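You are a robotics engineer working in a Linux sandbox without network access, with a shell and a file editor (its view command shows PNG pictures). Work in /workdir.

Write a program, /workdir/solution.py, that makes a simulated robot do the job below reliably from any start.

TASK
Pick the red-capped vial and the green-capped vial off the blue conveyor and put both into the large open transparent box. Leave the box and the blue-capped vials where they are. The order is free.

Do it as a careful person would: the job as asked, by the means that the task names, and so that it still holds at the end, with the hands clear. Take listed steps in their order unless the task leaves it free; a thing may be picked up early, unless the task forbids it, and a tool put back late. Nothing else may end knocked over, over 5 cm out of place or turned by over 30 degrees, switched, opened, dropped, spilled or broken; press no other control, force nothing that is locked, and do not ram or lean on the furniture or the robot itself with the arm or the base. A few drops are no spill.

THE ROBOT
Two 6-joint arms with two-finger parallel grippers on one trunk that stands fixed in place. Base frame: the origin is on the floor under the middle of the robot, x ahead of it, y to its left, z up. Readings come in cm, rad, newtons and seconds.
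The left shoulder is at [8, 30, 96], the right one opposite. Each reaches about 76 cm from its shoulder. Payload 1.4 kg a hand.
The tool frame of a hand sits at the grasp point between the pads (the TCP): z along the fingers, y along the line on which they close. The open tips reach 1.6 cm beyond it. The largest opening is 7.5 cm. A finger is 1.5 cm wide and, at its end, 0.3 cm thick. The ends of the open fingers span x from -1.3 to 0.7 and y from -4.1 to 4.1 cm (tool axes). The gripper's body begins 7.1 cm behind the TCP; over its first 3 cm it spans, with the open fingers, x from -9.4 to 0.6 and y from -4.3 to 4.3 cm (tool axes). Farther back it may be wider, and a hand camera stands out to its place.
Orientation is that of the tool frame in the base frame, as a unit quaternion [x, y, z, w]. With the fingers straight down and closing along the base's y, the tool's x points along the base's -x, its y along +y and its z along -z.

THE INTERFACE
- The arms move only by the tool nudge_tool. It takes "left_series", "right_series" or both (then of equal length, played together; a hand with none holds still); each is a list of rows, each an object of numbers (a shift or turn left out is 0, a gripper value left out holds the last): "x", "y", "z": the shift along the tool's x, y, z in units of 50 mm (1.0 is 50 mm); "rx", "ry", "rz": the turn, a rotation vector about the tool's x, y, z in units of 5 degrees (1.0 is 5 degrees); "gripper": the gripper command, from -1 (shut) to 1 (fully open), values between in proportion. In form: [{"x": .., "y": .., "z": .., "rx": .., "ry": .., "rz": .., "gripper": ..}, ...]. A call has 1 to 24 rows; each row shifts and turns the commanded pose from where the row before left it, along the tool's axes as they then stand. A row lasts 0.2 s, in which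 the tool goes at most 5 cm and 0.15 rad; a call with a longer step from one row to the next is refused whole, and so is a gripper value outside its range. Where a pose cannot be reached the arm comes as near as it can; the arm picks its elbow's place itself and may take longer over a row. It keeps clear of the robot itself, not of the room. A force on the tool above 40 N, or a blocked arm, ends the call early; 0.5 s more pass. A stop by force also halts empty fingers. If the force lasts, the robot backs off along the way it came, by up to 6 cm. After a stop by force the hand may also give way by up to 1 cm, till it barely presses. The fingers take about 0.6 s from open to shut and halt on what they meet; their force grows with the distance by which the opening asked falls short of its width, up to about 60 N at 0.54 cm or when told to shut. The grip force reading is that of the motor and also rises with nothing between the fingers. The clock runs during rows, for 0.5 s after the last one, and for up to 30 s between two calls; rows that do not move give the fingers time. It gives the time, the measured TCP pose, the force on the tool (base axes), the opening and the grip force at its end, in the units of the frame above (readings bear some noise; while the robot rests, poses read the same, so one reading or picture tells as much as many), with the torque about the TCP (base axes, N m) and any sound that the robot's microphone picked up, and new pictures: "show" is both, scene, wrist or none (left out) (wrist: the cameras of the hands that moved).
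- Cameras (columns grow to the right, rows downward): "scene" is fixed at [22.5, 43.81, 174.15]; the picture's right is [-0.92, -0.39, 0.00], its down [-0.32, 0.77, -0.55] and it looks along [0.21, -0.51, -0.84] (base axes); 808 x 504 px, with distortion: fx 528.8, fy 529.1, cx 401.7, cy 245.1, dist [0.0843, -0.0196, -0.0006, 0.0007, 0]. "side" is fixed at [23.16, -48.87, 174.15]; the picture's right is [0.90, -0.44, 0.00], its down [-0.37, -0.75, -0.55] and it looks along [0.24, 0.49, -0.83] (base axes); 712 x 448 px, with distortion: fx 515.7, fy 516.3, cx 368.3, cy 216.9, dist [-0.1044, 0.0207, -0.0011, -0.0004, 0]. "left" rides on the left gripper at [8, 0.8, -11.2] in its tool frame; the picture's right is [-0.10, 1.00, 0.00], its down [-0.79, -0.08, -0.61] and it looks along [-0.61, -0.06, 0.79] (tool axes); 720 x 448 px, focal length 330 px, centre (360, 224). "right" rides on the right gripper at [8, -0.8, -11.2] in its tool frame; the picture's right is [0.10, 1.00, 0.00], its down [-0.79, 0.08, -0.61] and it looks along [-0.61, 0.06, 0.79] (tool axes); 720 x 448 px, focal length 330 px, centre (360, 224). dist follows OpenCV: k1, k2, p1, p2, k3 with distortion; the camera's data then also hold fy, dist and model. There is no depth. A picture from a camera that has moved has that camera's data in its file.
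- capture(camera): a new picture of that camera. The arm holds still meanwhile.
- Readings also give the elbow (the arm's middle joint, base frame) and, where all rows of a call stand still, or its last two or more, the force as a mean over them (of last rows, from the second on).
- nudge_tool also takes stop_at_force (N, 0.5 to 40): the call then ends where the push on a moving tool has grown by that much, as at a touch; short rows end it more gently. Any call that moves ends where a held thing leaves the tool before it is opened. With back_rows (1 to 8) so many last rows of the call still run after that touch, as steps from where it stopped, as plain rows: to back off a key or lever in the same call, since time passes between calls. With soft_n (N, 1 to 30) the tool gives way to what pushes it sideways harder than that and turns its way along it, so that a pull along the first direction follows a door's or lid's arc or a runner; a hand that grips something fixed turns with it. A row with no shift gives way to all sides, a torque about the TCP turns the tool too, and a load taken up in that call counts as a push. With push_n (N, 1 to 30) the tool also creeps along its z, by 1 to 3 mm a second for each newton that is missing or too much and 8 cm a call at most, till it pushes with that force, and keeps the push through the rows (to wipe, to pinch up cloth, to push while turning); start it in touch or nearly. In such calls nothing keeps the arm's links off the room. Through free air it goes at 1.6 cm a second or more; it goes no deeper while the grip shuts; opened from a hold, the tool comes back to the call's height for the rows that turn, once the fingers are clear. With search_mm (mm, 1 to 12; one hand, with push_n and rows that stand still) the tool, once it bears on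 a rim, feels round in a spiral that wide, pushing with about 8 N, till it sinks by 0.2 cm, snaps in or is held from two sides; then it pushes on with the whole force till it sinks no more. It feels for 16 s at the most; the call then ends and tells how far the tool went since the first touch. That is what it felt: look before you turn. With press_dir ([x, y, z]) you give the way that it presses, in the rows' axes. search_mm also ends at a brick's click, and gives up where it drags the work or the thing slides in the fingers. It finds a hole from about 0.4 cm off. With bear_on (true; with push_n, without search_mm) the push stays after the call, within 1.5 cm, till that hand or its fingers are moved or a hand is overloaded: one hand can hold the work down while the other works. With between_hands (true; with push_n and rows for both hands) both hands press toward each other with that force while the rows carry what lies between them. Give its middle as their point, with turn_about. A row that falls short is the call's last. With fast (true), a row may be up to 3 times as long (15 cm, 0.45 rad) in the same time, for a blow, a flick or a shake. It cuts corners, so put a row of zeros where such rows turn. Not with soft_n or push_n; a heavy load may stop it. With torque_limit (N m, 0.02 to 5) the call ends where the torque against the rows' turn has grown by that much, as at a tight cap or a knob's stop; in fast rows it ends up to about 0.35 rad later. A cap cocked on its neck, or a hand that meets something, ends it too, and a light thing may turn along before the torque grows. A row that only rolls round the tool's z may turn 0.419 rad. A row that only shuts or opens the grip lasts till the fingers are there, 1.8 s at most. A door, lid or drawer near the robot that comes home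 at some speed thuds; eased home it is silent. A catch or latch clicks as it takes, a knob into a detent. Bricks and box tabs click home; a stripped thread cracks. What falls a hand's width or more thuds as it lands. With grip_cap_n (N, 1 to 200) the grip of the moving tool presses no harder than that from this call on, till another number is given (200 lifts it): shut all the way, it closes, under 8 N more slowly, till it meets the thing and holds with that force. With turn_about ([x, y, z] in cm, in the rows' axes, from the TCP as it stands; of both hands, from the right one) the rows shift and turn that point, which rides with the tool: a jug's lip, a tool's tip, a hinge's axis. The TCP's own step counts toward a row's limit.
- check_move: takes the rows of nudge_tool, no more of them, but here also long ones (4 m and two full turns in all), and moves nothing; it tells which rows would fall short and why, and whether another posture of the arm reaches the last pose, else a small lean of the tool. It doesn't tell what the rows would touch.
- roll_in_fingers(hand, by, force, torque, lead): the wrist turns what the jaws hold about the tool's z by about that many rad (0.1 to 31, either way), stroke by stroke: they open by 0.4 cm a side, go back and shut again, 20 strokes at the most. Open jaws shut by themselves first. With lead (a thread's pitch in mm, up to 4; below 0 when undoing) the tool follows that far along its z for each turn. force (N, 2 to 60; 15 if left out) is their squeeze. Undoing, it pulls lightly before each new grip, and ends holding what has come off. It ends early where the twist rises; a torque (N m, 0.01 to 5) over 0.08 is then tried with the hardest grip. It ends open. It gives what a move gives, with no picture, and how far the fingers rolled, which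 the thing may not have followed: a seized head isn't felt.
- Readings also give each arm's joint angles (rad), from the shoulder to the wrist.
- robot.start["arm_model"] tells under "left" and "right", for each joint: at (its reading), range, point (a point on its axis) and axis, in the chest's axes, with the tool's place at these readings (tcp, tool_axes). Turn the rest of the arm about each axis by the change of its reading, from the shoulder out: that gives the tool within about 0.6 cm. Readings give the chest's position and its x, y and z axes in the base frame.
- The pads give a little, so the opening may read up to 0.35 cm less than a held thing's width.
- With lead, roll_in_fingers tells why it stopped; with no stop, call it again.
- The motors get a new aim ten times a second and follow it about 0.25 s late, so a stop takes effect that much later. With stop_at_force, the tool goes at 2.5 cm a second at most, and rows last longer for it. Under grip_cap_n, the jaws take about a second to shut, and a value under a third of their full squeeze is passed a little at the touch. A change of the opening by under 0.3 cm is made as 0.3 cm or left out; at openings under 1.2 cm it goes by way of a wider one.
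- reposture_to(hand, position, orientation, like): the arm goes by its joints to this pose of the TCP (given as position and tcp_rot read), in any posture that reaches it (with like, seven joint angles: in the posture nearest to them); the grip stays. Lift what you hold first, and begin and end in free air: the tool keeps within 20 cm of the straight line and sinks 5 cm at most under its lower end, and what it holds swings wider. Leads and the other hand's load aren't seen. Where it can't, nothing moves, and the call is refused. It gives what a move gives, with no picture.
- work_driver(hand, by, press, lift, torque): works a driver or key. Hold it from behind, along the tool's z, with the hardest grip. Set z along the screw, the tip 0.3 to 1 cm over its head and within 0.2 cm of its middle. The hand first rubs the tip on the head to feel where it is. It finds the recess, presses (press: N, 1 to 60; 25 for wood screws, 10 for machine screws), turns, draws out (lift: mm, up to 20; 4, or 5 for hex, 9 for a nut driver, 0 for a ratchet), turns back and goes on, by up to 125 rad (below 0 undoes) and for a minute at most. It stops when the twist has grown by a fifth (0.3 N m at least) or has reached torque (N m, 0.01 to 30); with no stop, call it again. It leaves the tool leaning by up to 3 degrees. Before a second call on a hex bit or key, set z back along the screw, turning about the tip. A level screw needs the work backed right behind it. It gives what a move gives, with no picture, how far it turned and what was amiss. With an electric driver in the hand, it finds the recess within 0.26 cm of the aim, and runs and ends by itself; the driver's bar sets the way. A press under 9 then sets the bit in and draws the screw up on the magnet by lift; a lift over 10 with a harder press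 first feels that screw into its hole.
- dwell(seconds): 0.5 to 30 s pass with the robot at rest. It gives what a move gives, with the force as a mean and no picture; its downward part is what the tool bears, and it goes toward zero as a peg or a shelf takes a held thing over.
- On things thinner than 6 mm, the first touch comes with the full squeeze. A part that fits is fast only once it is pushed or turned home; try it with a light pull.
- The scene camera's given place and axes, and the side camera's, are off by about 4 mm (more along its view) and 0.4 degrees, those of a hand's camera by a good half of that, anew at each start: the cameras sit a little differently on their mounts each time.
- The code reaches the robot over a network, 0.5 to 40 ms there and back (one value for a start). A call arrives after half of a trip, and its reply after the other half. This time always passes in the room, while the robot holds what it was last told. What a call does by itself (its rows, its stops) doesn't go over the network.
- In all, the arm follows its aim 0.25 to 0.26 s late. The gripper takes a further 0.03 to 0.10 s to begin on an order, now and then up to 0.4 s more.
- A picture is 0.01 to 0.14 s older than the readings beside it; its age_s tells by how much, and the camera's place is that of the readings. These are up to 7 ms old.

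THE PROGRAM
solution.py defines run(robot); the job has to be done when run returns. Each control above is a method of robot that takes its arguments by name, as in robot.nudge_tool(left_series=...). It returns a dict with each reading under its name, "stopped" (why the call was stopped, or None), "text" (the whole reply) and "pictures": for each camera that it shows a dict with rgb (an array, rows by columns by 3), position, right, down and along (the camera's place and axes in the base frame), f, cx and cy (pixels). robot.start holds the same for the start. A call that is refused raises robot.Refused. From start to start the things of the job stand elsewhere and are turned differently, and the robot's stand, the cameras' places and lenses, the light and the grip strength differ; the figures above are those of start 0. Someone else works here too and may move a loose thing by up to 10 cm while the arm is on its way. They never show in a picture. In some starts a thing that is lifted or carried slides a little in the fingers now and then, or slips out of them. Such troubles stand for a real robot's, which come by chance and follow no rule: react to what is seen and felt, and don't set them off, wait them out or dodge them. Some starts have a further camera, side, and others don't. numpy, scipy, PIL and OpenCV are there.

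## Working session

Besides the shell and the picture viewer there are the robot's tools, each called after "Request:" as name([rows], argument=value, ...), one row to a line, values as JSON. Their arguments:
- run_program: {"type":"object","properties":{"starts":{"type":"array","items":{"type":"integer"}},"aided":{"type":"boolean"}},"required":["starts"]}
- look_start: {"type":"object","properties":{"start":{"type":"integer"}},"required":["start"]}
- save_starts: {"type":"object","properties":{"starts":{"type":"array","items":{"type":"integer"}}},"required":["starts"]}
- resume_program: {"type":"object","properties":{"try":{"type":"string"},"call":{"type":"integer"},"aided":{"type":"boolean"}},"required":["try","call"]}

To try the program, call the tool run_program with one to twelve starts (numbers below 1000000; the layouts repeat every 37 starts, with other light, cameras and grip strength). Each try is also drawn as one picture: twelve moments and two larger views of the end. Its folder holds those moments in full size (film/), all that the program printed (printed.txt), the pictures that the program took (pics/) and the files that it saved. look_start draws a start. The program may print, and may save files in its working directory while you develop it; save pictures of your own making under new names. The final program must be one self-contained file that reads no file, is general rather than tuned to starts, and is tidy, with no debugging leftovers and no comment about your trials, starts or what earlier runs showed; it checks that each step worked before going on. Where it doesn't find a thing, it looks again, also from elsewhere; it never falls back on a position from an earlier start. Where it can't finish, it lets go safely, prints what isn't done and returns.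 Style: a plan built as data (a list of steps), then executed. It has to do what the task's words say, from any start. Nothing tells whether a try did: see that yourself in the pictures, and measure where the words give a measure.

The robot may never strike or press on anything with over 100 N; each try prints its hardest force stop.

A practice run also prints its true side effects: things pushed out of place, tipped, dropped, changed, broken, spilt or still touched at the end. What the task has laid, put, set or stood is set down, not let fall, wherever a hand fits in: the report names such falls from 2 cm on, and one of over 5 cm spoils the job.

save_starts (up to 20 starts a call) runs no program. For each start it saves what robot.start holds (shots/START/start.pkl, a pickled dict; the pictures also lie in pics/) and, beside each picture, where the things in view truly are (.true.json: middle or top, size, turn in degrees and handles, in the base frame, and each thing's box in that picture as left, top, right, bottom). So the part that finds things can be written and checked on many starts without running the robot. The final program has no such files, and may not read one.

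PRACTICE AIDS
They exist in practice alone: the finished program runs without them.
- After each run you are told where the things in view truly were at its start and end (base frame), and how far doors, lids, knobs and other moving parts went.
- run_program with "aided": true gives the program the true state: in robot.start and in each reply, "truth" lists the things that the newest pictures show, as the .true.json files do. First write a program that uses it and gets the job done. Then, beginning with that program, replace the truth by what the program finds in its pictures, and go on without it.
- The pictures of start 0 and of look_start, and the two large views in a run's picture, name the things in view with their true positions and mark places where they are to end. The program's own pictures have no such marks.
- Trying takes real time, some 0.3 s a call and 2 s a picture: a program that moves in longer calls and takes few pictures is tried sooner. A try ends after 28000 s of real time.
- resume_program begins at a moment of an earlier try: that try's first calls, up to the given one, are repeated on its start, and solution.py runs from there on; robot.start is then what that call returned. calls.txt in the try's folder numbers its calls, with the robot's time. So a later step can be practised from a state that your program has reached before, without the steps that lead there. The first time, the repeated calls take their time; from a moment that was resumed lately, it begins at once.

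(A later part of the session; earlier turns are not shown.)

Request:
run_program(starts=[545571,894950,883466,871796,308752,22162,778211,707859,771052,4891,41400,504715])

```text
start 545571: the program ran to its end; ended at 180 s after 130 calls; force stops 0; side effects: none; picture: runs/016_start545571/film.png
truly, at the start (base frame, cm): red-capped vial middle [47.2, 2.6, 91.4], turned -146.0 degrees; transparent box top [56.2, -3.2, 89.8], turned -48.0 degrees; green-capped vial middle [68.6, -16.3, 91.2], turned 45.0 degrees; blue-capped vial middle [60.2, 15.3, 91.4], turned -10.0 degrees; blue-capped vial middle [64.3, 18.1, 91.4], turned -109.0 degrees; blue-capped vial middle [64.0, 13.5, 91.4], turned 130.0 degrees; blue-capped vial middle [67.1, 16.2, 91.4], turned -13.0 degrees; transparent box middle [56.2, -3.2, 92.3], turned -48.0 degrees; flip-off cap middle [68.6, -16.3, 93.1], turned 45.0 degrees; blue-capped vial middle [65.3, 10.2, 91.4], turned 64.0 degrees; blue-capped vial middle [69.8, 14.4, 91.4], turned 179.0 degrees; blue-capped vial middle [68.2, 8.0, 91.4], turned -64.0 degrees; blue-capped vial middle [71.2, 11.3, 91.4], turned -147.0 degrees; box of nitrile gloves middle [57.3, -64.3, 89.3], turned 45.0 degrees; blue-capped vial middle [67.3, 2.3, 91.4], turned -149.0 degrees; blue-capped vial middle [71.6, 5.6, 91.4], turned 78.0 degrees
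truly, at the end (base frame, cm): red-capped vial middle [53.6, -1.0, 91.8], turned -146.0 degrees; transparent box top [56.2, -3.2, 89.8], turned -48.0 degrees; green-capped vial middle [57.4, -1.4, 91.6], turned 74.0 degrees; blue-capped vial middle [60.2, 15.3, 91.4], turned -10.0 degrees; blue-capped vial middle [64.3, 18.1, 91.4], turned -109.0 degrees; blue-capped vial middle [64.0, 13.5, 91.4], turned 130.0 degrees; blue-capped vial middle [67.1, 16.2, 91.4], turned -13.0 degrees; blue-capped vial middle [65.3, 10.2, 91.4], turned 64.0 degrees; transparent box middle [56.2, -3.2, 92.3], turned -48.0 degrees; blue-capped vial middle [69.8, 14.4, 91.4], turned 179.0 degrees; flip-off cap middle [57.4, -1.4, 93.5], turned 74.0 degrees; blue-capped vial middle [68.2, 8.0, 91.4], turned -64.0 degrees; blue-capped vial middle [71.2, 11.3, 91.4], turned -147.0 degrees; box of nitrile gloves middle [57.3, -64.3, 89.3], turned 45.0 degrees; blue-capped vial middle [67.3, 2.3, 91.4], turned -149.0 degrees; blue-capped vial middle [71.6, 5.6, 91.4], turned 78.0 degrees
Both vials are in the box.

start 894950: the program ran to its end; ended at 181 s after 132 calls; force stops 0; side effects: none; picture: runs/016_start894950/film.png
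truly, at the start (base frame, cm): red-capped vial middle [58.3, 10.0, 91.4], turned 134.0 degrees; transparent box top [59.8, -5.3, 89.8], turned 135.0 degrees; green-capped vial middle [68.6, -16.3, 91.2], turned 45.0 degrees; blue-capped vial middle [60.2, 15.3, 91.4], turned -10.0 degrees; blue-capped vial middle [64.3, 18.1, 91.4], turned -109.0 degrees; blue-capped vial middle [64.0, 13.5, 91.4], turned 130.0 degrees; blue-capped vial middle [67.1, 16.2, 91.4], turned -13.0 degrees; transparent box middle [59.8, -5.3, 92.3], turned 135.0 degrees; flip-off cap middle [68.6, -16.3, 93.1], turned 45.0 degrees; blue-capped vial middle [65.3, 10.2, 91.4], turned 64.0 degrees; blue-capped vial middle [69.8, 14.4, 91.4], turned 179.0 degrees; blue-capped vial middle [68.2, 8.0, 91.4], turned -64.0 degrees; blue-capped vial middle [71.2, 11.3, 91.4], turned -147.0 degrees; box of nitrile gloves middle [57.3, -64.3, 89.3], turned 45.0 degrees; blue-capped vial middle [67.3, 2.3, 91.4], turned -149.0 degrees; blue-capped vial middle [71.6, 5.6, 91.4], turned 78.0 degrees
truly, at the end (base frame, cm): red-capped vial middle [58.6, -3.1, 91.8], turned 147.0 degrees; transparent box top [59.8, -5.3, 89.8], turned 135.0 degrees; green-capped vial middle [62.3, -5.0, 91.6], turned 44.0 degrees; blue-capped vial middle [60.2, 15.3, 91.4], turned -10.0 degrees; blue-capped vial middle [64.3, 18.1, 91.4], turned -109.0 degrees; blue-capped vial middle [64.0, 13.5, 91.4], turned 130.0 degrees; blue-capped vial middle [67.1, 16.2, 91.4], turned -13.0 degrees; blue-capped vial middle [65.3, 10.2, 91.4], turned 64.0 degrees; transparent box middle [59.8, -5.3, 92.3], turned 135.0 degrees; blue-capped vial middle [69.8, 14.4, 91.4], turned 179.0 degrees; flip-off cap middle [62.3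, -5.0, 93.5], turned 44.0 degrees; blue-capped vial middle [68.2, 8.0, 91.4], turned -64.0 degrees; blue-capped vial middle [71.2, 11.3, 91.4], turned -147.0 degrees; blue-capped vial middle [67.3, 2.3, 91.4], turned -149.0 degrees; box of nitrile gloves middle [57.3, -64.3, 89.3], turned 45.0 degrees; blue-capped vial middle [71.6, 5.6, 91.4], turned 78.0 degrees
Both vials are in the box.

start 883466: the program ran to its end; ended at 185 s after 125 calls; force stops 0; side effects: none; picture: runs/016_start883466/film.png
truly, at the start (base frame, cm): red-capped vial middle [49.8, 11.3, 91.4], turned -24.0 degrees; transparent box top [56.1, 0.3, 89.8], turned 133.0 degrees; green-capped vial middle [65.1, -12.7, 91.2], turned 45.0 degrees; blue-capped vial middle [56.7, 18.8, 91.4], turned -10.0 degrees; blue-capped vial middle [60.8, 21.7, 91.4], turned -109.0 degrees; blue-capped vial middle [60.5, 17.1, 91.4], turned 130.0 degrees; blue-capped vial middle [63.6, 19.8, 91.4], turned -13.0 degrees; blue-capped vial middle [61.8, 13.8, 91.4], turned 64.0 degrees; blue-capped vial middle [66.3, 17.9, 91.4], turned 179.0 degrees; flip-off cap middle [65.1, -12.7, 93.1], turned 45.0 degrees; blue-capped vial middle [64.7, 11.6, 91.4], turned -64.0 degrees; blue-capped vial middle [67.7, 14.8, 91.4], turned -147.0 degrees; box of nitrile gloves middle [53.7, -60.8, 89.3], turned 45.0 degrees; transparent box middle [56.1, 0.3, 92.3], turned 133.0 degrees; blue-capped vial middle [63.8, 5.9, 91.4], turned -149.0 degrees; blue-capped vial middle [68.1, 9.1, 91.4], turned 78.0 degrees
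truly, at the end (base frame, cm): red-capped vial middle [58.6, -1.3, 91.8], turned -32.0 degrees; transparent box top [56.1, 0.3, 89.8], turned 133.0 degrees; green-capped vial middle [55.8, 2.4, 91.6], turned 59.0 degrees; blue-capped vial middle [56.7, 18.8, 91.4], turned -10.0 degrees; blue-capped vial middle [60.8, 21.7, 91.4], turned -109.0 degrees; blue-capped vial middle [60.5, 17.1, 91.4], turned 130.0 degrees; blue-capped vial middle [63.6, 19.8, 91.4], turned -13.0 degrees; blue-capped vial middle [61.8, 13.8, 91.4], turned 64.0 degrees; blue-capped vial middle [66.3, 17.9, 91.4], turned 179.0 degrees; flip-off cap middle [55.8, 2.4, 93.5], turned 59.0 degrees; blue-capped vial middle [64.7, 11.6, 91.4], turned -64.0 degrees; blue-capped vial middle [67.7, 14.8, 91.4], turned -147.0 degrees; transparent box middle [56.1, 0.3, 92.3], turned 133.0 degrees; blue-capped vial middle [63.8, 5.9, 91.4], turned -149.0 degrees; box of nitrile gloves middle [53.7, -60.8, 89.3], turned 45.0 degrees; blue-capped vial middle [68.1, 9.1, 91.4], turned 78.0 degrees
Both vials are in the box.

start 871796: the program ran to its end; ended at 196 s after 142 calls; force stops 0; side effects: none; picture: runs/016_start871796/film.png
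truly, at the start (base frame, cm): red-capped vial middle [53.1, 6.0, 91.4], turned 110.0 degrees; transparent box top [59.8, -5.3, 89.8], turned 135.0 degrees; green-capped vial middle [68.6, -16.3, 91.2], turned 45.0 degrees; blue-capped vial middle [60.2, 15.3, 91.4], turned -10.0 degrees; blue-capped vial middle [64.3, 18.1, 91.4], turned -109.0 degrees; blue-capped vial middle [64.0, 13.5, 91.4], turned 130.0 degrees; blue-capped vial middle [67.1, 16.2, 91.4], turned -13.0 degrees; transparent box middle [59.8, -5.3, 92.3], turned 135.0 degrees; flip-off cap middle [68.6, -16.3, 93.1], turned 45.0 degrees; blue-capped vial middle [65.3, 10.2, 91.4], turned 64.0 degrees; blue-capped vial middle [69.8, 14.4, 91.4], turned 179.0 degrees; blue-capped vial middle [68.2, 8.0, 91.4], turned -64.0 degrees; blue-capped vial middle [71.2, 11.3, 91.4], turned -147.0 degrees; box of nitrile gloves middle [57.3, -64.3, 89.3], turned 45.0 degrees; blue-capped vial middle [67.3, 2.3, 91.4], turned -149.0 degrees; blue-capped vial middle [71.6, 5.6, 91.4], turned 78.0 degrees
truly, at the end (base frame, cm): red-capped vial middle [58.4, -3.1, 91.8], turned 92.0 degrees; transparent box top [59.8, -5.3, 89.8], turned 135.0 degrees; green-capped vial middle [61.6, -4.3, 91.6], turned 44.0 degrees; blue-capped vial middle [60.2, 15.3, 91.4], turned -10.0 degrees; blue-capped vial middle [64.3, 18.1, 91.4], turned -109.0 degrees; blue-capped vial middle [64.0, 13.5, 91.4], turned 130.0 degrees; blue-capped vial middle [67.1, 16.2, 91.4], turned -13.0 degrees; transparent box middle [59.8, -5.3, 92.3], turned 135.0 degrees; blue-capped vial middle [65.3, 10.2, 91.4], turned 64.0 degrees; flip-off cap middle [61.6, -4.3, 93.5], turned 44.0 degrees; blue-capped vial middle [69.8,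 14.4, 91.4], turned 179.0 degrees; blue-capped vial middle [68.2, 8.0, 91.4], turned -64.0 degrees; blue-capped vial middle [71.2, 11.3, 91.4], turned -147.0 degrees; box of nitrile gloves middle [57.3, -64.3, 89.3], turned 45.0 degrees; blue-capped vial middle [67.3, 2.3, 91.4], turned -149.0 degrees; blue-capped vial middle [71.6, 5.6, 91.4], turned 78.0 degrees
Both vials are in the box.

start 308752: the program ran to its end; ended at 180 s after 126 calls; force stops 0; side effects: none; picture: runs/016_start308752/film.png
truly, at the start (base frame, cm): red-capped vial middle [46.7, 8.0, 91.4], turned 92.0 degrees; transparent box top [54.3, -0.7, 89.8], turned -41.0 degrees; green-capped vial middle [65.1, -12.7, 91.2], turned 45.0 degrees; blue-capped vial middle [56.7, 18.8, 91.4], turned -10.0 degrees; blue-capped vial middle [60.8, 21.7, 91.4], turned -109.0 degrees; blue-capped vial middle [60.5, 17.1, 91.4], turned 130.0 degrees; blue-capped vial middle [63.6, 19.8, 91.4], turned -13.0 degrees; blue-capped vial middle [61.8, 13.8, 91.4], turned 64.0 degrees; blue-capped vial middle [66.3, 17.9, 91.4], turned 179.0 degrees; flip-off cap middle [65.1, -12.7, 93.1], turned 45.0 degrees; blue-capped vial middle [64.7, 11.6, 91.4], turned -64.0 degrees; blue-capped vial middle [67.7, 14.8, 91.4], turned -147.0 degrees; transparent box middle [54.3, -0.7, 92.3], turned -41.0 degrees; blue-capped vial middle [63.8, 5.9, 91.4], turned -149.0 degrees; box of nitrile gloves middle [53.7, -60.8, 89.3], turned 45.0 degrees; blue-capped vial middle [68.1, 9.1, 91.4], turned 78.0 degrees
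truly, at the end (base frame, cm): red-capped vial middle [52.4, 0.9, 91.8], turned 88.0 degrees; transparent box top [54.3, -0.7, 89.8], turned -41.0 degrees; green-capped vial middle [56.1, -0.9, 91.6], turned 72.0 degrees; blue-capped vial middle [56.7, 18.8, 91.4], turned -10.0 degrees; blue-capped vial middle [60.8, 21.7, 91.4], turned -109.0 degrees; blue-capped vial middle [60.5, 17.1, 91.4], turned 130.0 degrees; blue-capped vial middle [63.6, 19.8, 91.4], turned -13.0 degrees; blue-capped vial middle [61.8, 13.8, 91.4], turned 64.0 degrees; blue-capped vial middle [66.3, 17.9, 91.4], turned 179.0 degrees; blue-capped vial middle [64.7, 11.6, 91.4], turned -64.0 degrees; blue-capped vial middle [67.7, 14.8, 91.4], turned -147.0 degrees; transparent box middle [54.3, -0.7, 92.3], turned -41.0 degrees; flip-off cap middle [56.1, -0.9, 93.5], turned 72.0 degrees; blue-capped vial middle [63.8, 5.9, 91.4], turned -149.0 degrees; box of nitrile gloves middle [53.7, -60.8, 89.3], turned 45.0 degrees; blue-capped vial middle [68.1, 9.1, 91.4], turned 78.0 degrees
Both vials are in the box.

start 22162: the program ran to its end; ended at 193 s after 135 calls; force stops 0; side effects: none; picture: runs/016_start22162/film.png
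truly, at the start (base frame, cm): red-capped vial middle [50.8, 5.7, 91.4], turned 7.0 degrees; transparent box top [63.3, -1.8, 89.8], turned 135.0 degrees; green-capped vial middle [72.1, -12.7, 91.2], turned 45.0 degrees; blue-capped vial middle [63.7, 18.8, 91.4], turned -10.0 degrees; blue-capped vial middle [67.9, 21.7, 91.4], turned -109.0 degrees; blue-capped vial middle [67.5, 17.1, 91.4], turned 130.0 degrees; blue-capped vial middle [70.7, 19.8, 91.4], turned -13.0 degrees; blue-capped vial middle [68.8, 13.8, 91.4], turned 64.0 degrees; blue-capped vial middle [73.4, 17.9, 91.4], turned 179.0 degrees; transparent box middle [63.3, -1.8, 92.3], turned 135.0 degrees; flip-off cap middle [72.1, -12.7, 93.1], turned 45.0 degrees; blue-capped vial middle [71.8, 11.6, 91.4], turned -64.0 degrees; box of nitrile gloves middle [60.8, -60.8, 89.3], turned 45.0 degrees; blue-capped vial middle [74.8, 14.8, 91.4], turned -147.0 degrees; blue-capped vial middle [70.9, 5.9, 91.4], turned -149.0 degrees; blue-capped vial middle [75.2, 9.1, 91.4], turned 78.0 degrees
truly, at the end (base frame, cm): red-capped vial middle [63.1, -0.1, 91.8], turned 7.0 degrees; transparent box top [63.3, -1.8, 89.8], turned 135.0 degrees; green-capped vial middle [67.3, -2.7, 91.6], turned 35.0 degrees; blue-capped vial middle [63.7, 18.8, 91.4], turned -10.0 degrees; blue-capped vial middle [67.9, 21.7, 91.4], turned -109.0 degrees; blue-capped vial middle [67.5, 17.1, 91.4], turned 130.0 degrees; blue-capped vial middle [70.7, 19.8, 91.4], turned -13.0 degrees; blue-capped vial middle [68.8, 13.8, 91.4], turned 64.0 degrees; blue-capped vial middle [73.4, 17.9, 91.4], turned 179.0 degrees; blue-capped vial middle [71.8, 11.6, 91.4], turned -64.0 degrees; blue-capped vial middle [74.8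, 14.8, 91.4], turned -147.0 degrees; transparent box middle [63.3, -1.8, 92.3], turned 135.0 degrees; blue-capped vial middle [70.9, 5.9, 91.4], turned -149.0 degrees; box of nitrile gloves middle [60.8, -60.8, 89.3], turned 45.0 degrees; flip-off cap middle [67.3, -2.7, 93.5], turned 35.0 degrees; blue-capped vial middle [75.2, 9.1, 91.4], turned 78.0 degrees
Both vials are in the box.

start 778211: the program ran to its end; ended at 187 s after 132 calls; force stops 0; side effects: none; picture: runs/016_start778211/film.png
truly, at the start (base frame, cm): red-capped vial middle [53.7, 9.5, 91.4], turned -82.0 degrees; transparent box top [49.6, -2.2, 89.8], turned -48.0 degrees; green-capped vial middle [61.5, -16.3, 91.2], turned 45.0 degrees; blue-capped vial middle [53.1, 15.3, 91.4], turned -10.0 degrees; blue-capped vial middle [57.3, 18.1, 91.4], turned -109.0 degrees; blue-capped vial middle [56.9, 13.5, 91.4], turned 130.0 degrees; blue-capped vial middle [60.1, 16.2, 91.4], turned -13.0 degrees; flip-off cap middle [61.5, -16.3, 93.1], turned 45.0 degrees; blue-capped vial middle [58.2, 10.2, 91.4], turned 64.0 degrees; blue-capped vial middle [62.8, 14.4, 91.4], turned 179.0 degrees; transparent box middle [49.6, -2.2, 92.3], turned -48.0 degrees; blue-capped vial middle [61.2, 8.0, 91.4], turned -64.0 degrees; blue-capped vial middle [64.1, 11.3, 91.4], turned -147.0 degrees; blue-capped vial middle [60.3, 2.3, 91.4], turned -149.0 degrees; blue-capped vial middle [64.5, 5.6, 91.4], turned 78.0 degrees; blue-capped vial middle [66.8, 8.1, 91.4], turned -127.0 degrees
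truly, at the end (base frame, cm): red-capped vial middle [47.7, 0.7, 91.8], turned -90.0 degrees; transparent box top [49.6, -2.2, 89.8], turned -48.0 degrees; green-capped vial middle [50.9, -1.1, 91.6], turned 77.0 degrees; blue-capped vial middle [53.1, 15.3, 91.4], turned -10.0 degrees; blue-capped vial middle [57.3, 18.1, 91.4], turned -109.0 degrees; blue-capped vial middle [56.9, 13.5, 91.4], turned 130.0 degrees; blue-capped vial middle [60.1, 16.2, 91.4], turned -13.0 degrees; blue-capped vial middle [58.2, 10.2, 91.4], turned 64.0 degrees; blue-capped vial middle [62.8, 14.4, 91.4], turned 179.0 degrees; transparent box middle [49.6, -2.2, 92.3], turned -48.0 degrees; flip-off cap middle [50.9, -1.1, 93.5], turned 77.0 degrees; blue-capped vial middle [64.1, 11.3, 91.4], turned -147.0 degrees; blue-capped vial middle [61.2, 8.0, 91.4], turned -64.0 degrees; blue-capped vial middle [60.3, 2.3, 91.4], turned -149.0 degrees; blue-capped vial middle [66.8, 8.1, 91.4], turned -127.0 degrees; blue-capped vial middle [64.5, 5.6, 91.4], turned 78.0 degrees
Both vials are in the box.

start 707859: the program ran to its end; ended at 173 s after 118 calls; force stops 0; side effects: none; picture: runs/016_start707859/film.png
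truly, at the start (base frame, cm): red-capped vial middle [52.4, 10.1, 91.4], turned 58.0 degrees; transparent box top [56.2, -1.8, 89.8], turned 135.0 degrees; green-capped vial middle [65.1, -12.7, 91.2], turned 45.0 degrees; blue-capped vial middle [56.7, 18.8, 91.4], turned -10.0 degrees; blue-capped vial middle [60.8, 21.7, 91.4], turned -109.0 degrees; blue-capped vial middle [60.5, 17.1, 91.4], turned 130.0 degrees; blue-capped vial middle [63.6, 19.8, 91.4], turned -13.0 degrees; blue-capped vial middle [61.8, 13.8, 91.4], turned 64.0 degrees; blue-capped vial middle [66.3, 17.9, 91.4], turned 179.0 degrees; flip-off cap middle [65.1, -12.7, 93.1], turned 45.0 degrees; blue-capped vial middle [64.7, 11.6, 91.4], turned -64.0 degrees; blue-capped vial middle [67.7, 14.8, 91.4], turned -147.0 degrees; transparent box middle [56.2, -1.8, 92.3], turned 135.0 degrees; blue-capped vial middle [63.8, 5.9, 91.4], turned -149.0 degrees; box of nitrile gloves middle [53.7, -60.8, 89.3], turned 45.0 degrees; blue-capped vial middle [68.1, 9.1, 91.4], turned 78.0 degrees
truly, at the end (base frame, cm): red-capped vial middle [53.5, 0.3, 91.8], turned 59.0 degrees; transparent box top [56.2, -1.8, 89.8], turned 135.0 degrees; green-capped vial middle [56.7, -1.0, 91.6], turned 44.0 degrees; blue-capped vial middle [56.7, 18.8, 91.4], turned -10.0 degrees; blue-capped vial middle [60.8, 21.7, 91.4], turned -109.0 degrees; blue-capped vial middle [60.5, 17.1, 91.4], turned 130.0 degrees; blue-capped vial middle [63.6, 19.8, 91.4], turned -13.0 degrees; blue-capped vial middle [61.8, 13.8, 91.4], turned 64.0 degrees; blue-capped vial middle [66.3, 17.9, 91.4], turned 179.0 degrees; blue-capped vial middle [64.7, 11.6, 91.4], turned -64.0 degrees; blue-capped vial middle [67.7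, 14.8, 91.4], turned -147.0 degrees; transparent box middle [56.2, -1.8, 92.3], turned 135.0 degrees; flip-off cap middle [56.7, -1.0, 93.5], turned 44.0 degrees; box of nitrile gloves middle [53.7, -60.8, 89.3], turned 45.0 degrees; blue-capped vial middle [63.8, 5.9, 91.4], turned -149.0 degrees; blue-capped vial middle [68.1, 9.1, 91.4], turned 78.0 degrees
Both vials are in the box.

start 771052: the program ran to its end; ended at 193 s after 137 calls; force stops 0; side effects: none; picture: runs/016_start771052/film.png
truly, at the start (base frame, cm): red-capped vial middle [46.4, 13.9, 91.4], turned -177.0 degrees; transparent box top [58.7, 4.7, 89.8], turned 127.0 degrees; green-capped vial middle [68.6, -9.2, 91.2], turned 45.0 degrees; blue-capped vial middle [60.2, 22.3, 91.4], turned -10.0 degrees; blue-capped vial middle [64.3, 25.2, 91.4], turned -109.0 degrees; blue-capped vial middle [64.0, 20.6, 91.4], turned 130.0 degrees; blue-capped vial middle [67.1, 23.3, 91.4], turned -13.0 degrees; blue-capped vial middle [65.3, 17.3, 91.4], turned 64.0 degrees; blue-capped vial middle [69.8, 21.5, 91.4], turned 179.0 degrees; transparent box middle [58.7, 4.7, 92.3], turned 127.0 degrees; box of nitrile gloves middle [57.3, -57.3, 89.3], turned 45.0 degrees; blue-capped vial middle [68.2, 15.1, 91.4], turned -64.0 degrees; blue-capped vial middle [71.2, 18.4, 91.4], turned -147.0 degrees; blue-capped vial middle [67.3, 9.4, 91.4], turned -149.0 degrees; flip-off cap middle [68.6, -9.2, 93.1], turned 45.0 degrees; blue-capped vial middle [71.6, 12.6, 91.4], turned 78.0 degrees
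truly, at the end (base frame, cm): red-capped vial middle [60.0, 1.8, 91.8], turned 142.0 degrees; transparent box top [58.7, 4.7, 89.8], turned 127.0 degrees; green-capped vial middle [59.6, 7.3, 91.6], turned 61.0 degrees; blue-capped vial middle [60.2, 22.3, 91.4], turned -10.0 degrees; blue-capped vial middle [64.3, 25.2, 91.4], turned -109.0 degrees; blue-capped vial middle [64.0, 20.6, 91.4], turned 130.0 degrees; blue-capped vial middle [67.1, 23.3, 91.4], turned -13.0 degrees; blue-capped vial middle [65.3, 17.3, 91.4], turned 64.0 degrees; flip-off cap middle [59.6, 7.3, 93.5], turned 61.0 degrees; blue-capped vial middle [69.8, 21.5, 91.4], turned 179.0 degrees; blue-capped vial middle [68.2, 15.1, 91.4], turned -64.0 degrees; transparent box middle [58.7, 4.7, 92.3], turned 127.0 degrees; blue-capped vial middle [71.2, 18.4, 91.4], turned -147.0 degrees; box of nitrile gloves middle [57.3, -57.3, 89.3], turned 45.0 degrees; blue-capped vial middle [67.3, 9.4, 91.4], turned -149.0 degrees; blue-capped vial middle [71.6, 12.6, 91.4], turned 78.0 degrees
Both vials are in the box.

start 4891: the program ran to its end; ended at 186 s after 126 calls; force stops 0; side effects: none; picture: runs/016_start4891/film.png
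truly, at the start (base frame, cm): red-capped vial middle [59.6, 10.5, 91.4], turned 27.0 degrees; transparent box top [58.5, -4.4, 89.8], turned -46.0 degrees; green-capped vial middle [68.6, -16.3, 91.2], turned 45.0 degrees; blue-capped vial middle [60.2, 15.3, 91.4], turned -10.0 degrees; blue-capped vial middle [64.3, 18.1, 91.4], turned -109.0 degrees; blue-capped vial middle [64.0, 13.5, 91.4], turned 130.0 degrees; blue-capped vial middle [67.1, 16.2, 91.4], turned -13.0 degrees; transparent box middle [58.5, -4.4, 92.3], turned -46.0 degrees; flip-off cap middle [68.6, -16.3, 93.1], turned 45.0 degrees; blue-capped vial middle [65.3, 10.2, 91.4], turned 64.0 degrees; blue-capped vial middle [69.8, 14.4, 91.4], turned 179.0 degrees; blue-capped vial middle [68.2, 8.0, 91.4], turned -64.0 degrees; blue-capped vial middle [71.2, 11.3, 91.4], turned -147.0 degrees; box of nitrile gloves middle [57.3, -64.3, 89.3], turned 45.0 degrees; blue-capped vial middle [67.3, 2.3, 91.4], turned -149.0 degrees; blue-capped vial middle [71.6, 5.6, 91.4], turned 78.0 degrees
truly, at the end (base frame, cm): red-capped vial middle [57.4, -2.5, 91.8], turned 8.0 degrees; transparent box top [58.5, -4.4, 89.8], turned -46.0 degrees; green-capped vial middle [60.4, -3.3, 91.6], turned 51.0 degrees; blue-capped vial middle [60.2, 15.3, 91.4], turned -10.0 degrees; blue-capped vial middle [64.3, 18.1, 91.4], turned -109.0 degrees; blue-capped vial middle [64.0, 13.5, 91.4], turned 130.0 degrees; blue-capped vial middle [67.1, 16.2, 91.4], turned -13.0 degrees; blue-capped vial middle [65.3, 10.2, 91.4], turned 64.0 degrees; transparent box middle [58.5, -4.4, 92.3], turned -46.0 degrees; blue-capped vial middle [69.8, 14.4, 91.4], turned 179.0 degrees; flip-off cap middle [60.4,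 -3.3, 93.5], turned 51.0 degrees; blue-capped vial middle [68.2, 8.0, 91.4], turned -64.0 degrees; blue-capped vial middle [71.2, 11.3, 91.4], turned -147.0 degrees; blue-capped vial middle [67.3, 2.3, 91.4], turned -149.0 degrees; box of nitrile gloves middle [57.3, -64.3, 89.3], turned 45.0 degrees; blue-capped vial middle [71.6, 5.6, 91.4], turned 78.0 degrees
Both vials are in the box.

start 41400: the program ran to its end; ended at 185 s after 130 calls; force stops 0; side effects: none; picture: runs/016_start41400/film.png
truly, at the start (base frame, cm): red-capped vial middle [51.4, 11.8, 91.4], turned -35.0 degrees; transparent box top [54.9, 0.4, 89.8], turned -47.0 degrees; green-capped vial middle [65.1, -12.7, 91.2], turned 45.0 degrees; blue-capped vial middle [56.7, 18.8, 91.4], turned -10.0 degrees; blue-capped vial middle [60.8, 21.7, 91.4], turned -109.0 degrees; blue-capped vial middle [60.5, 17.1, 91.4], turned 130.0 degrees; blue-capped vial middle [63.6, 19.8, 91.4], turned -13.0 degrees; blue-capped vial middle [61.8, 13.8, 91.4], turned 64.0 degrees; blue-capped vial middle [66.3, 17.9, 91.4], turned 179.0 degrees; blue-capped vial middle [64.7, 11.6, 91.4], turned -64.0 degrees; flip-off cap middle [65.1, -12.7, 93.1], turned 45.0 degrees; blue-capped vial middle [67.7, 14.8, 91.4], turned -147.0 degrees; transparent box middle [54.9, 0.4, 92.3], turned -47.0 degrees; box of nitrile gloves middle [53.7, -60.8, 89.3], turned 45.0 degrees; blue-capped vial middle [63.8, 5.9, 91.4], turned -149.0 degrees; blue-capped vial middle [68.1, 9.1, 91.4], turned 78.0 degrees
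truly, at the end (base frame, cm): red-capped vial middle [53.1, 2.4, 91.8], turned -34.0 degrees; transparent box top [54.9, 0.4, 89.8], turned -47.0 degrees; green-capped vial middle [56.7, 0.2, 91.6], turned 73.0 degrees; blue-capped vial middle [56.7, 18.8, 91.4], turned -10.0 degrees; blue-capped vial middle [60.8, 21.7, 91.4], turned -109.0 degrees; blue-capped vial middle [60.5, 17.1, 91.4], turned 130.0 degrees; blue-capped vial middle [63.6, 19.8, 91.4], turned -13.0 degrees; blue-capped vial middle [61.8, 13.8, 91.4], turned 64.0 degrees; blue-capped vial middle [66.3, 17.9, 91.4], turned 179.0 degrees; blue-capped vial middle [64.7, 11.6, 91.4], turned -64.0 degrees; blue-capped vial middle [67.7, 14.8, 91.4], turned -147.0 degrees; transparent box middle [54.9, 0.4, 92.3], turned -47.0 degrees; flip-off cap middle [56.7, 0.2, 93.5], turned 73.0 degrees; blue-capped vial middle [63.8, 5.9, 91.4], turned -149.0 degrees; blue-capped vial middle [68.1, 9.1, 91.4], turned 78.0 degrees; box of nitrile gloves middle [53.7, -60.8, 89.3], turned 45.0 degrees
Both vials are in the box.

start 504715: the program ran to its end; ended at 201 s after 138 calls; force stops 0; side effects: none; picture: runs/016_start504715/film.png
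truly, at the start (base frame, cm): red-capped vial middle [50.9, 11.5, 91.4], turned 147.0 degrees; transparent box top [60.5, 2.8, 89.8], turned -34.0 degrees; green-capped vial middle [68.6, -9.2, 91.2], turned 45.0 degrees; blue-capped vial middle [60.2, 22.3, 91.4], turned -10.0 degrees; blue-capped vial middle [64.3, 25.2, 91.4], turned -109.0 degrees; blue-capped vial middle [64.0, 20.6, 91.4], turned 130.0 degrees; blue-capped vial middle [67.1, 23.3, 91.4], turned -13.0 degrees; blue-capped vial middle [65.3, 17.3, 91.4], turned 64.0 degrees; blue-capped vial middle [69.8, 21.5, 91.4], turned 179.0 degrees; blue-capped vial middle [68.2, 15.1, 91.4], turned -64.0 degrees; box of nitrile gloves middle [57.3, -57.3, 89.3], turned 45.0 degrees; blue-capped vial middle [71.2, 18.4, 91.4], turned -147.0 degrees; transparent box middle [60.5, 2.8, 92.3], turned -34.0 degrees; blue-capped vial middle [67.3, 9.4, 91.4], turned -149.0 degrees; flip-off cap middle [68.6, -9.2, 93.1], turned 45.0 degrees; blue-capped vial middle [71.6, 12.6, 91.4], turned 78.0 degrees
truly, at the end (base frame, cm): red-capped vial middle [63.3, 0.6, 91.8], turned 131.0 degrees; transparent box top [60.5, 2.8, 89.8], turned -34.0 degrees; green-capped vial middle [59.7, 4.3, 91.6], turned 65.0 degrees; blue-capped vial middle [60.2, 22.3, 91.4], turned -10.0 degrees; blue-capped vial middle [64.3, 25.2, 91.4], turned -109.0 degrees; blue-capped vial middle [64.0, 20.6, 91.4], turned 130.0 degrees; blue-capped vial middle [67.1, 23.3, 91.4], turned -13.0 degrees; blue-capped vial middle [65.3, 17.3, 91.4], turned 64.0 degrees; flip-off cap middle [59.7, 4.3, 93.5], turned 65.0 degrees; blue-capped vial middle [69.8, 21.5, 91.4], turned 179.0 degrees; blue-capped vial middle [68.2, 15.1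, 91.4], turned -64.0 degrees; box of nitrile gloves middle [57.3, -57.3, 89.3], turned 45.0 degrees; blue-capped vial middle [71.2, 18.4, 91.4], turned -147.0 degrees; transparent box middle [60.5, 2.8, 92.3], turned -34.0 degrees; blue-capped vial middle [67.3, 9.4, 91.4], turned -149.0 degrees; blue-capped vial middle [71.6, 12.6, 91.4], turned 78.0 degrees
Both vials are in the box.
```

View /workdir/runs/016_start22162/film.png

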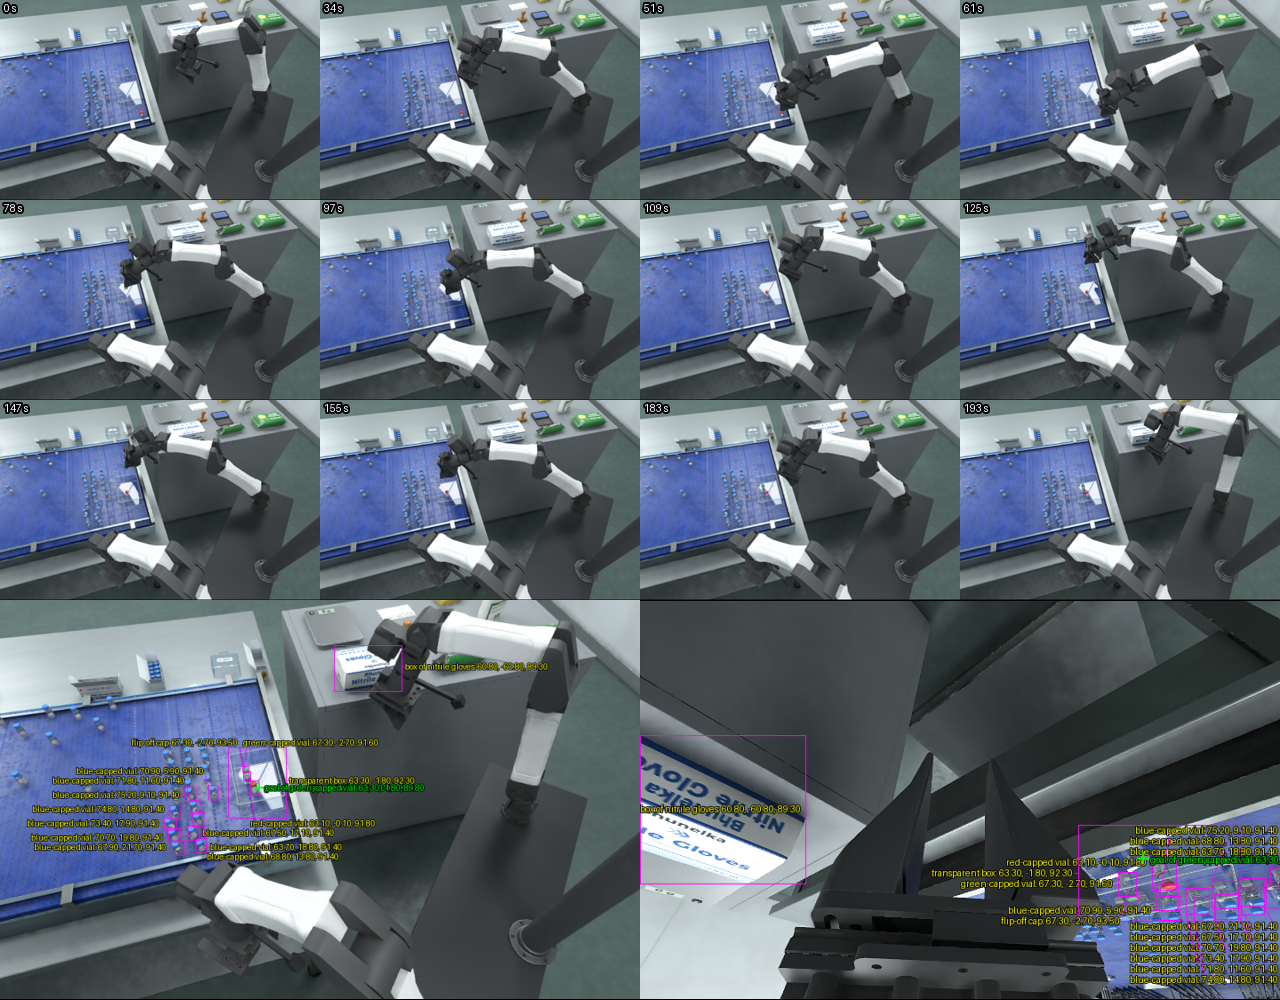

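```bash
cd /workdir; cat runs/016_*/printed.txt | sort | uniq -c; ls runs/016_start22162/film; for d in runs/016_*; do ls $d/pics | grep -c "000_side.png"; done | sort | uniq -c
```

```text
     12 Both vials are in the box.
00_0s.png
01_34s.png
02_51s.png
03_61s.png
04_78s.png
05_97s.png
06_109s.png
07_125s.png
08_147s.png
09_155s.png
10_183s.png
11_193s.png
     12 1
```

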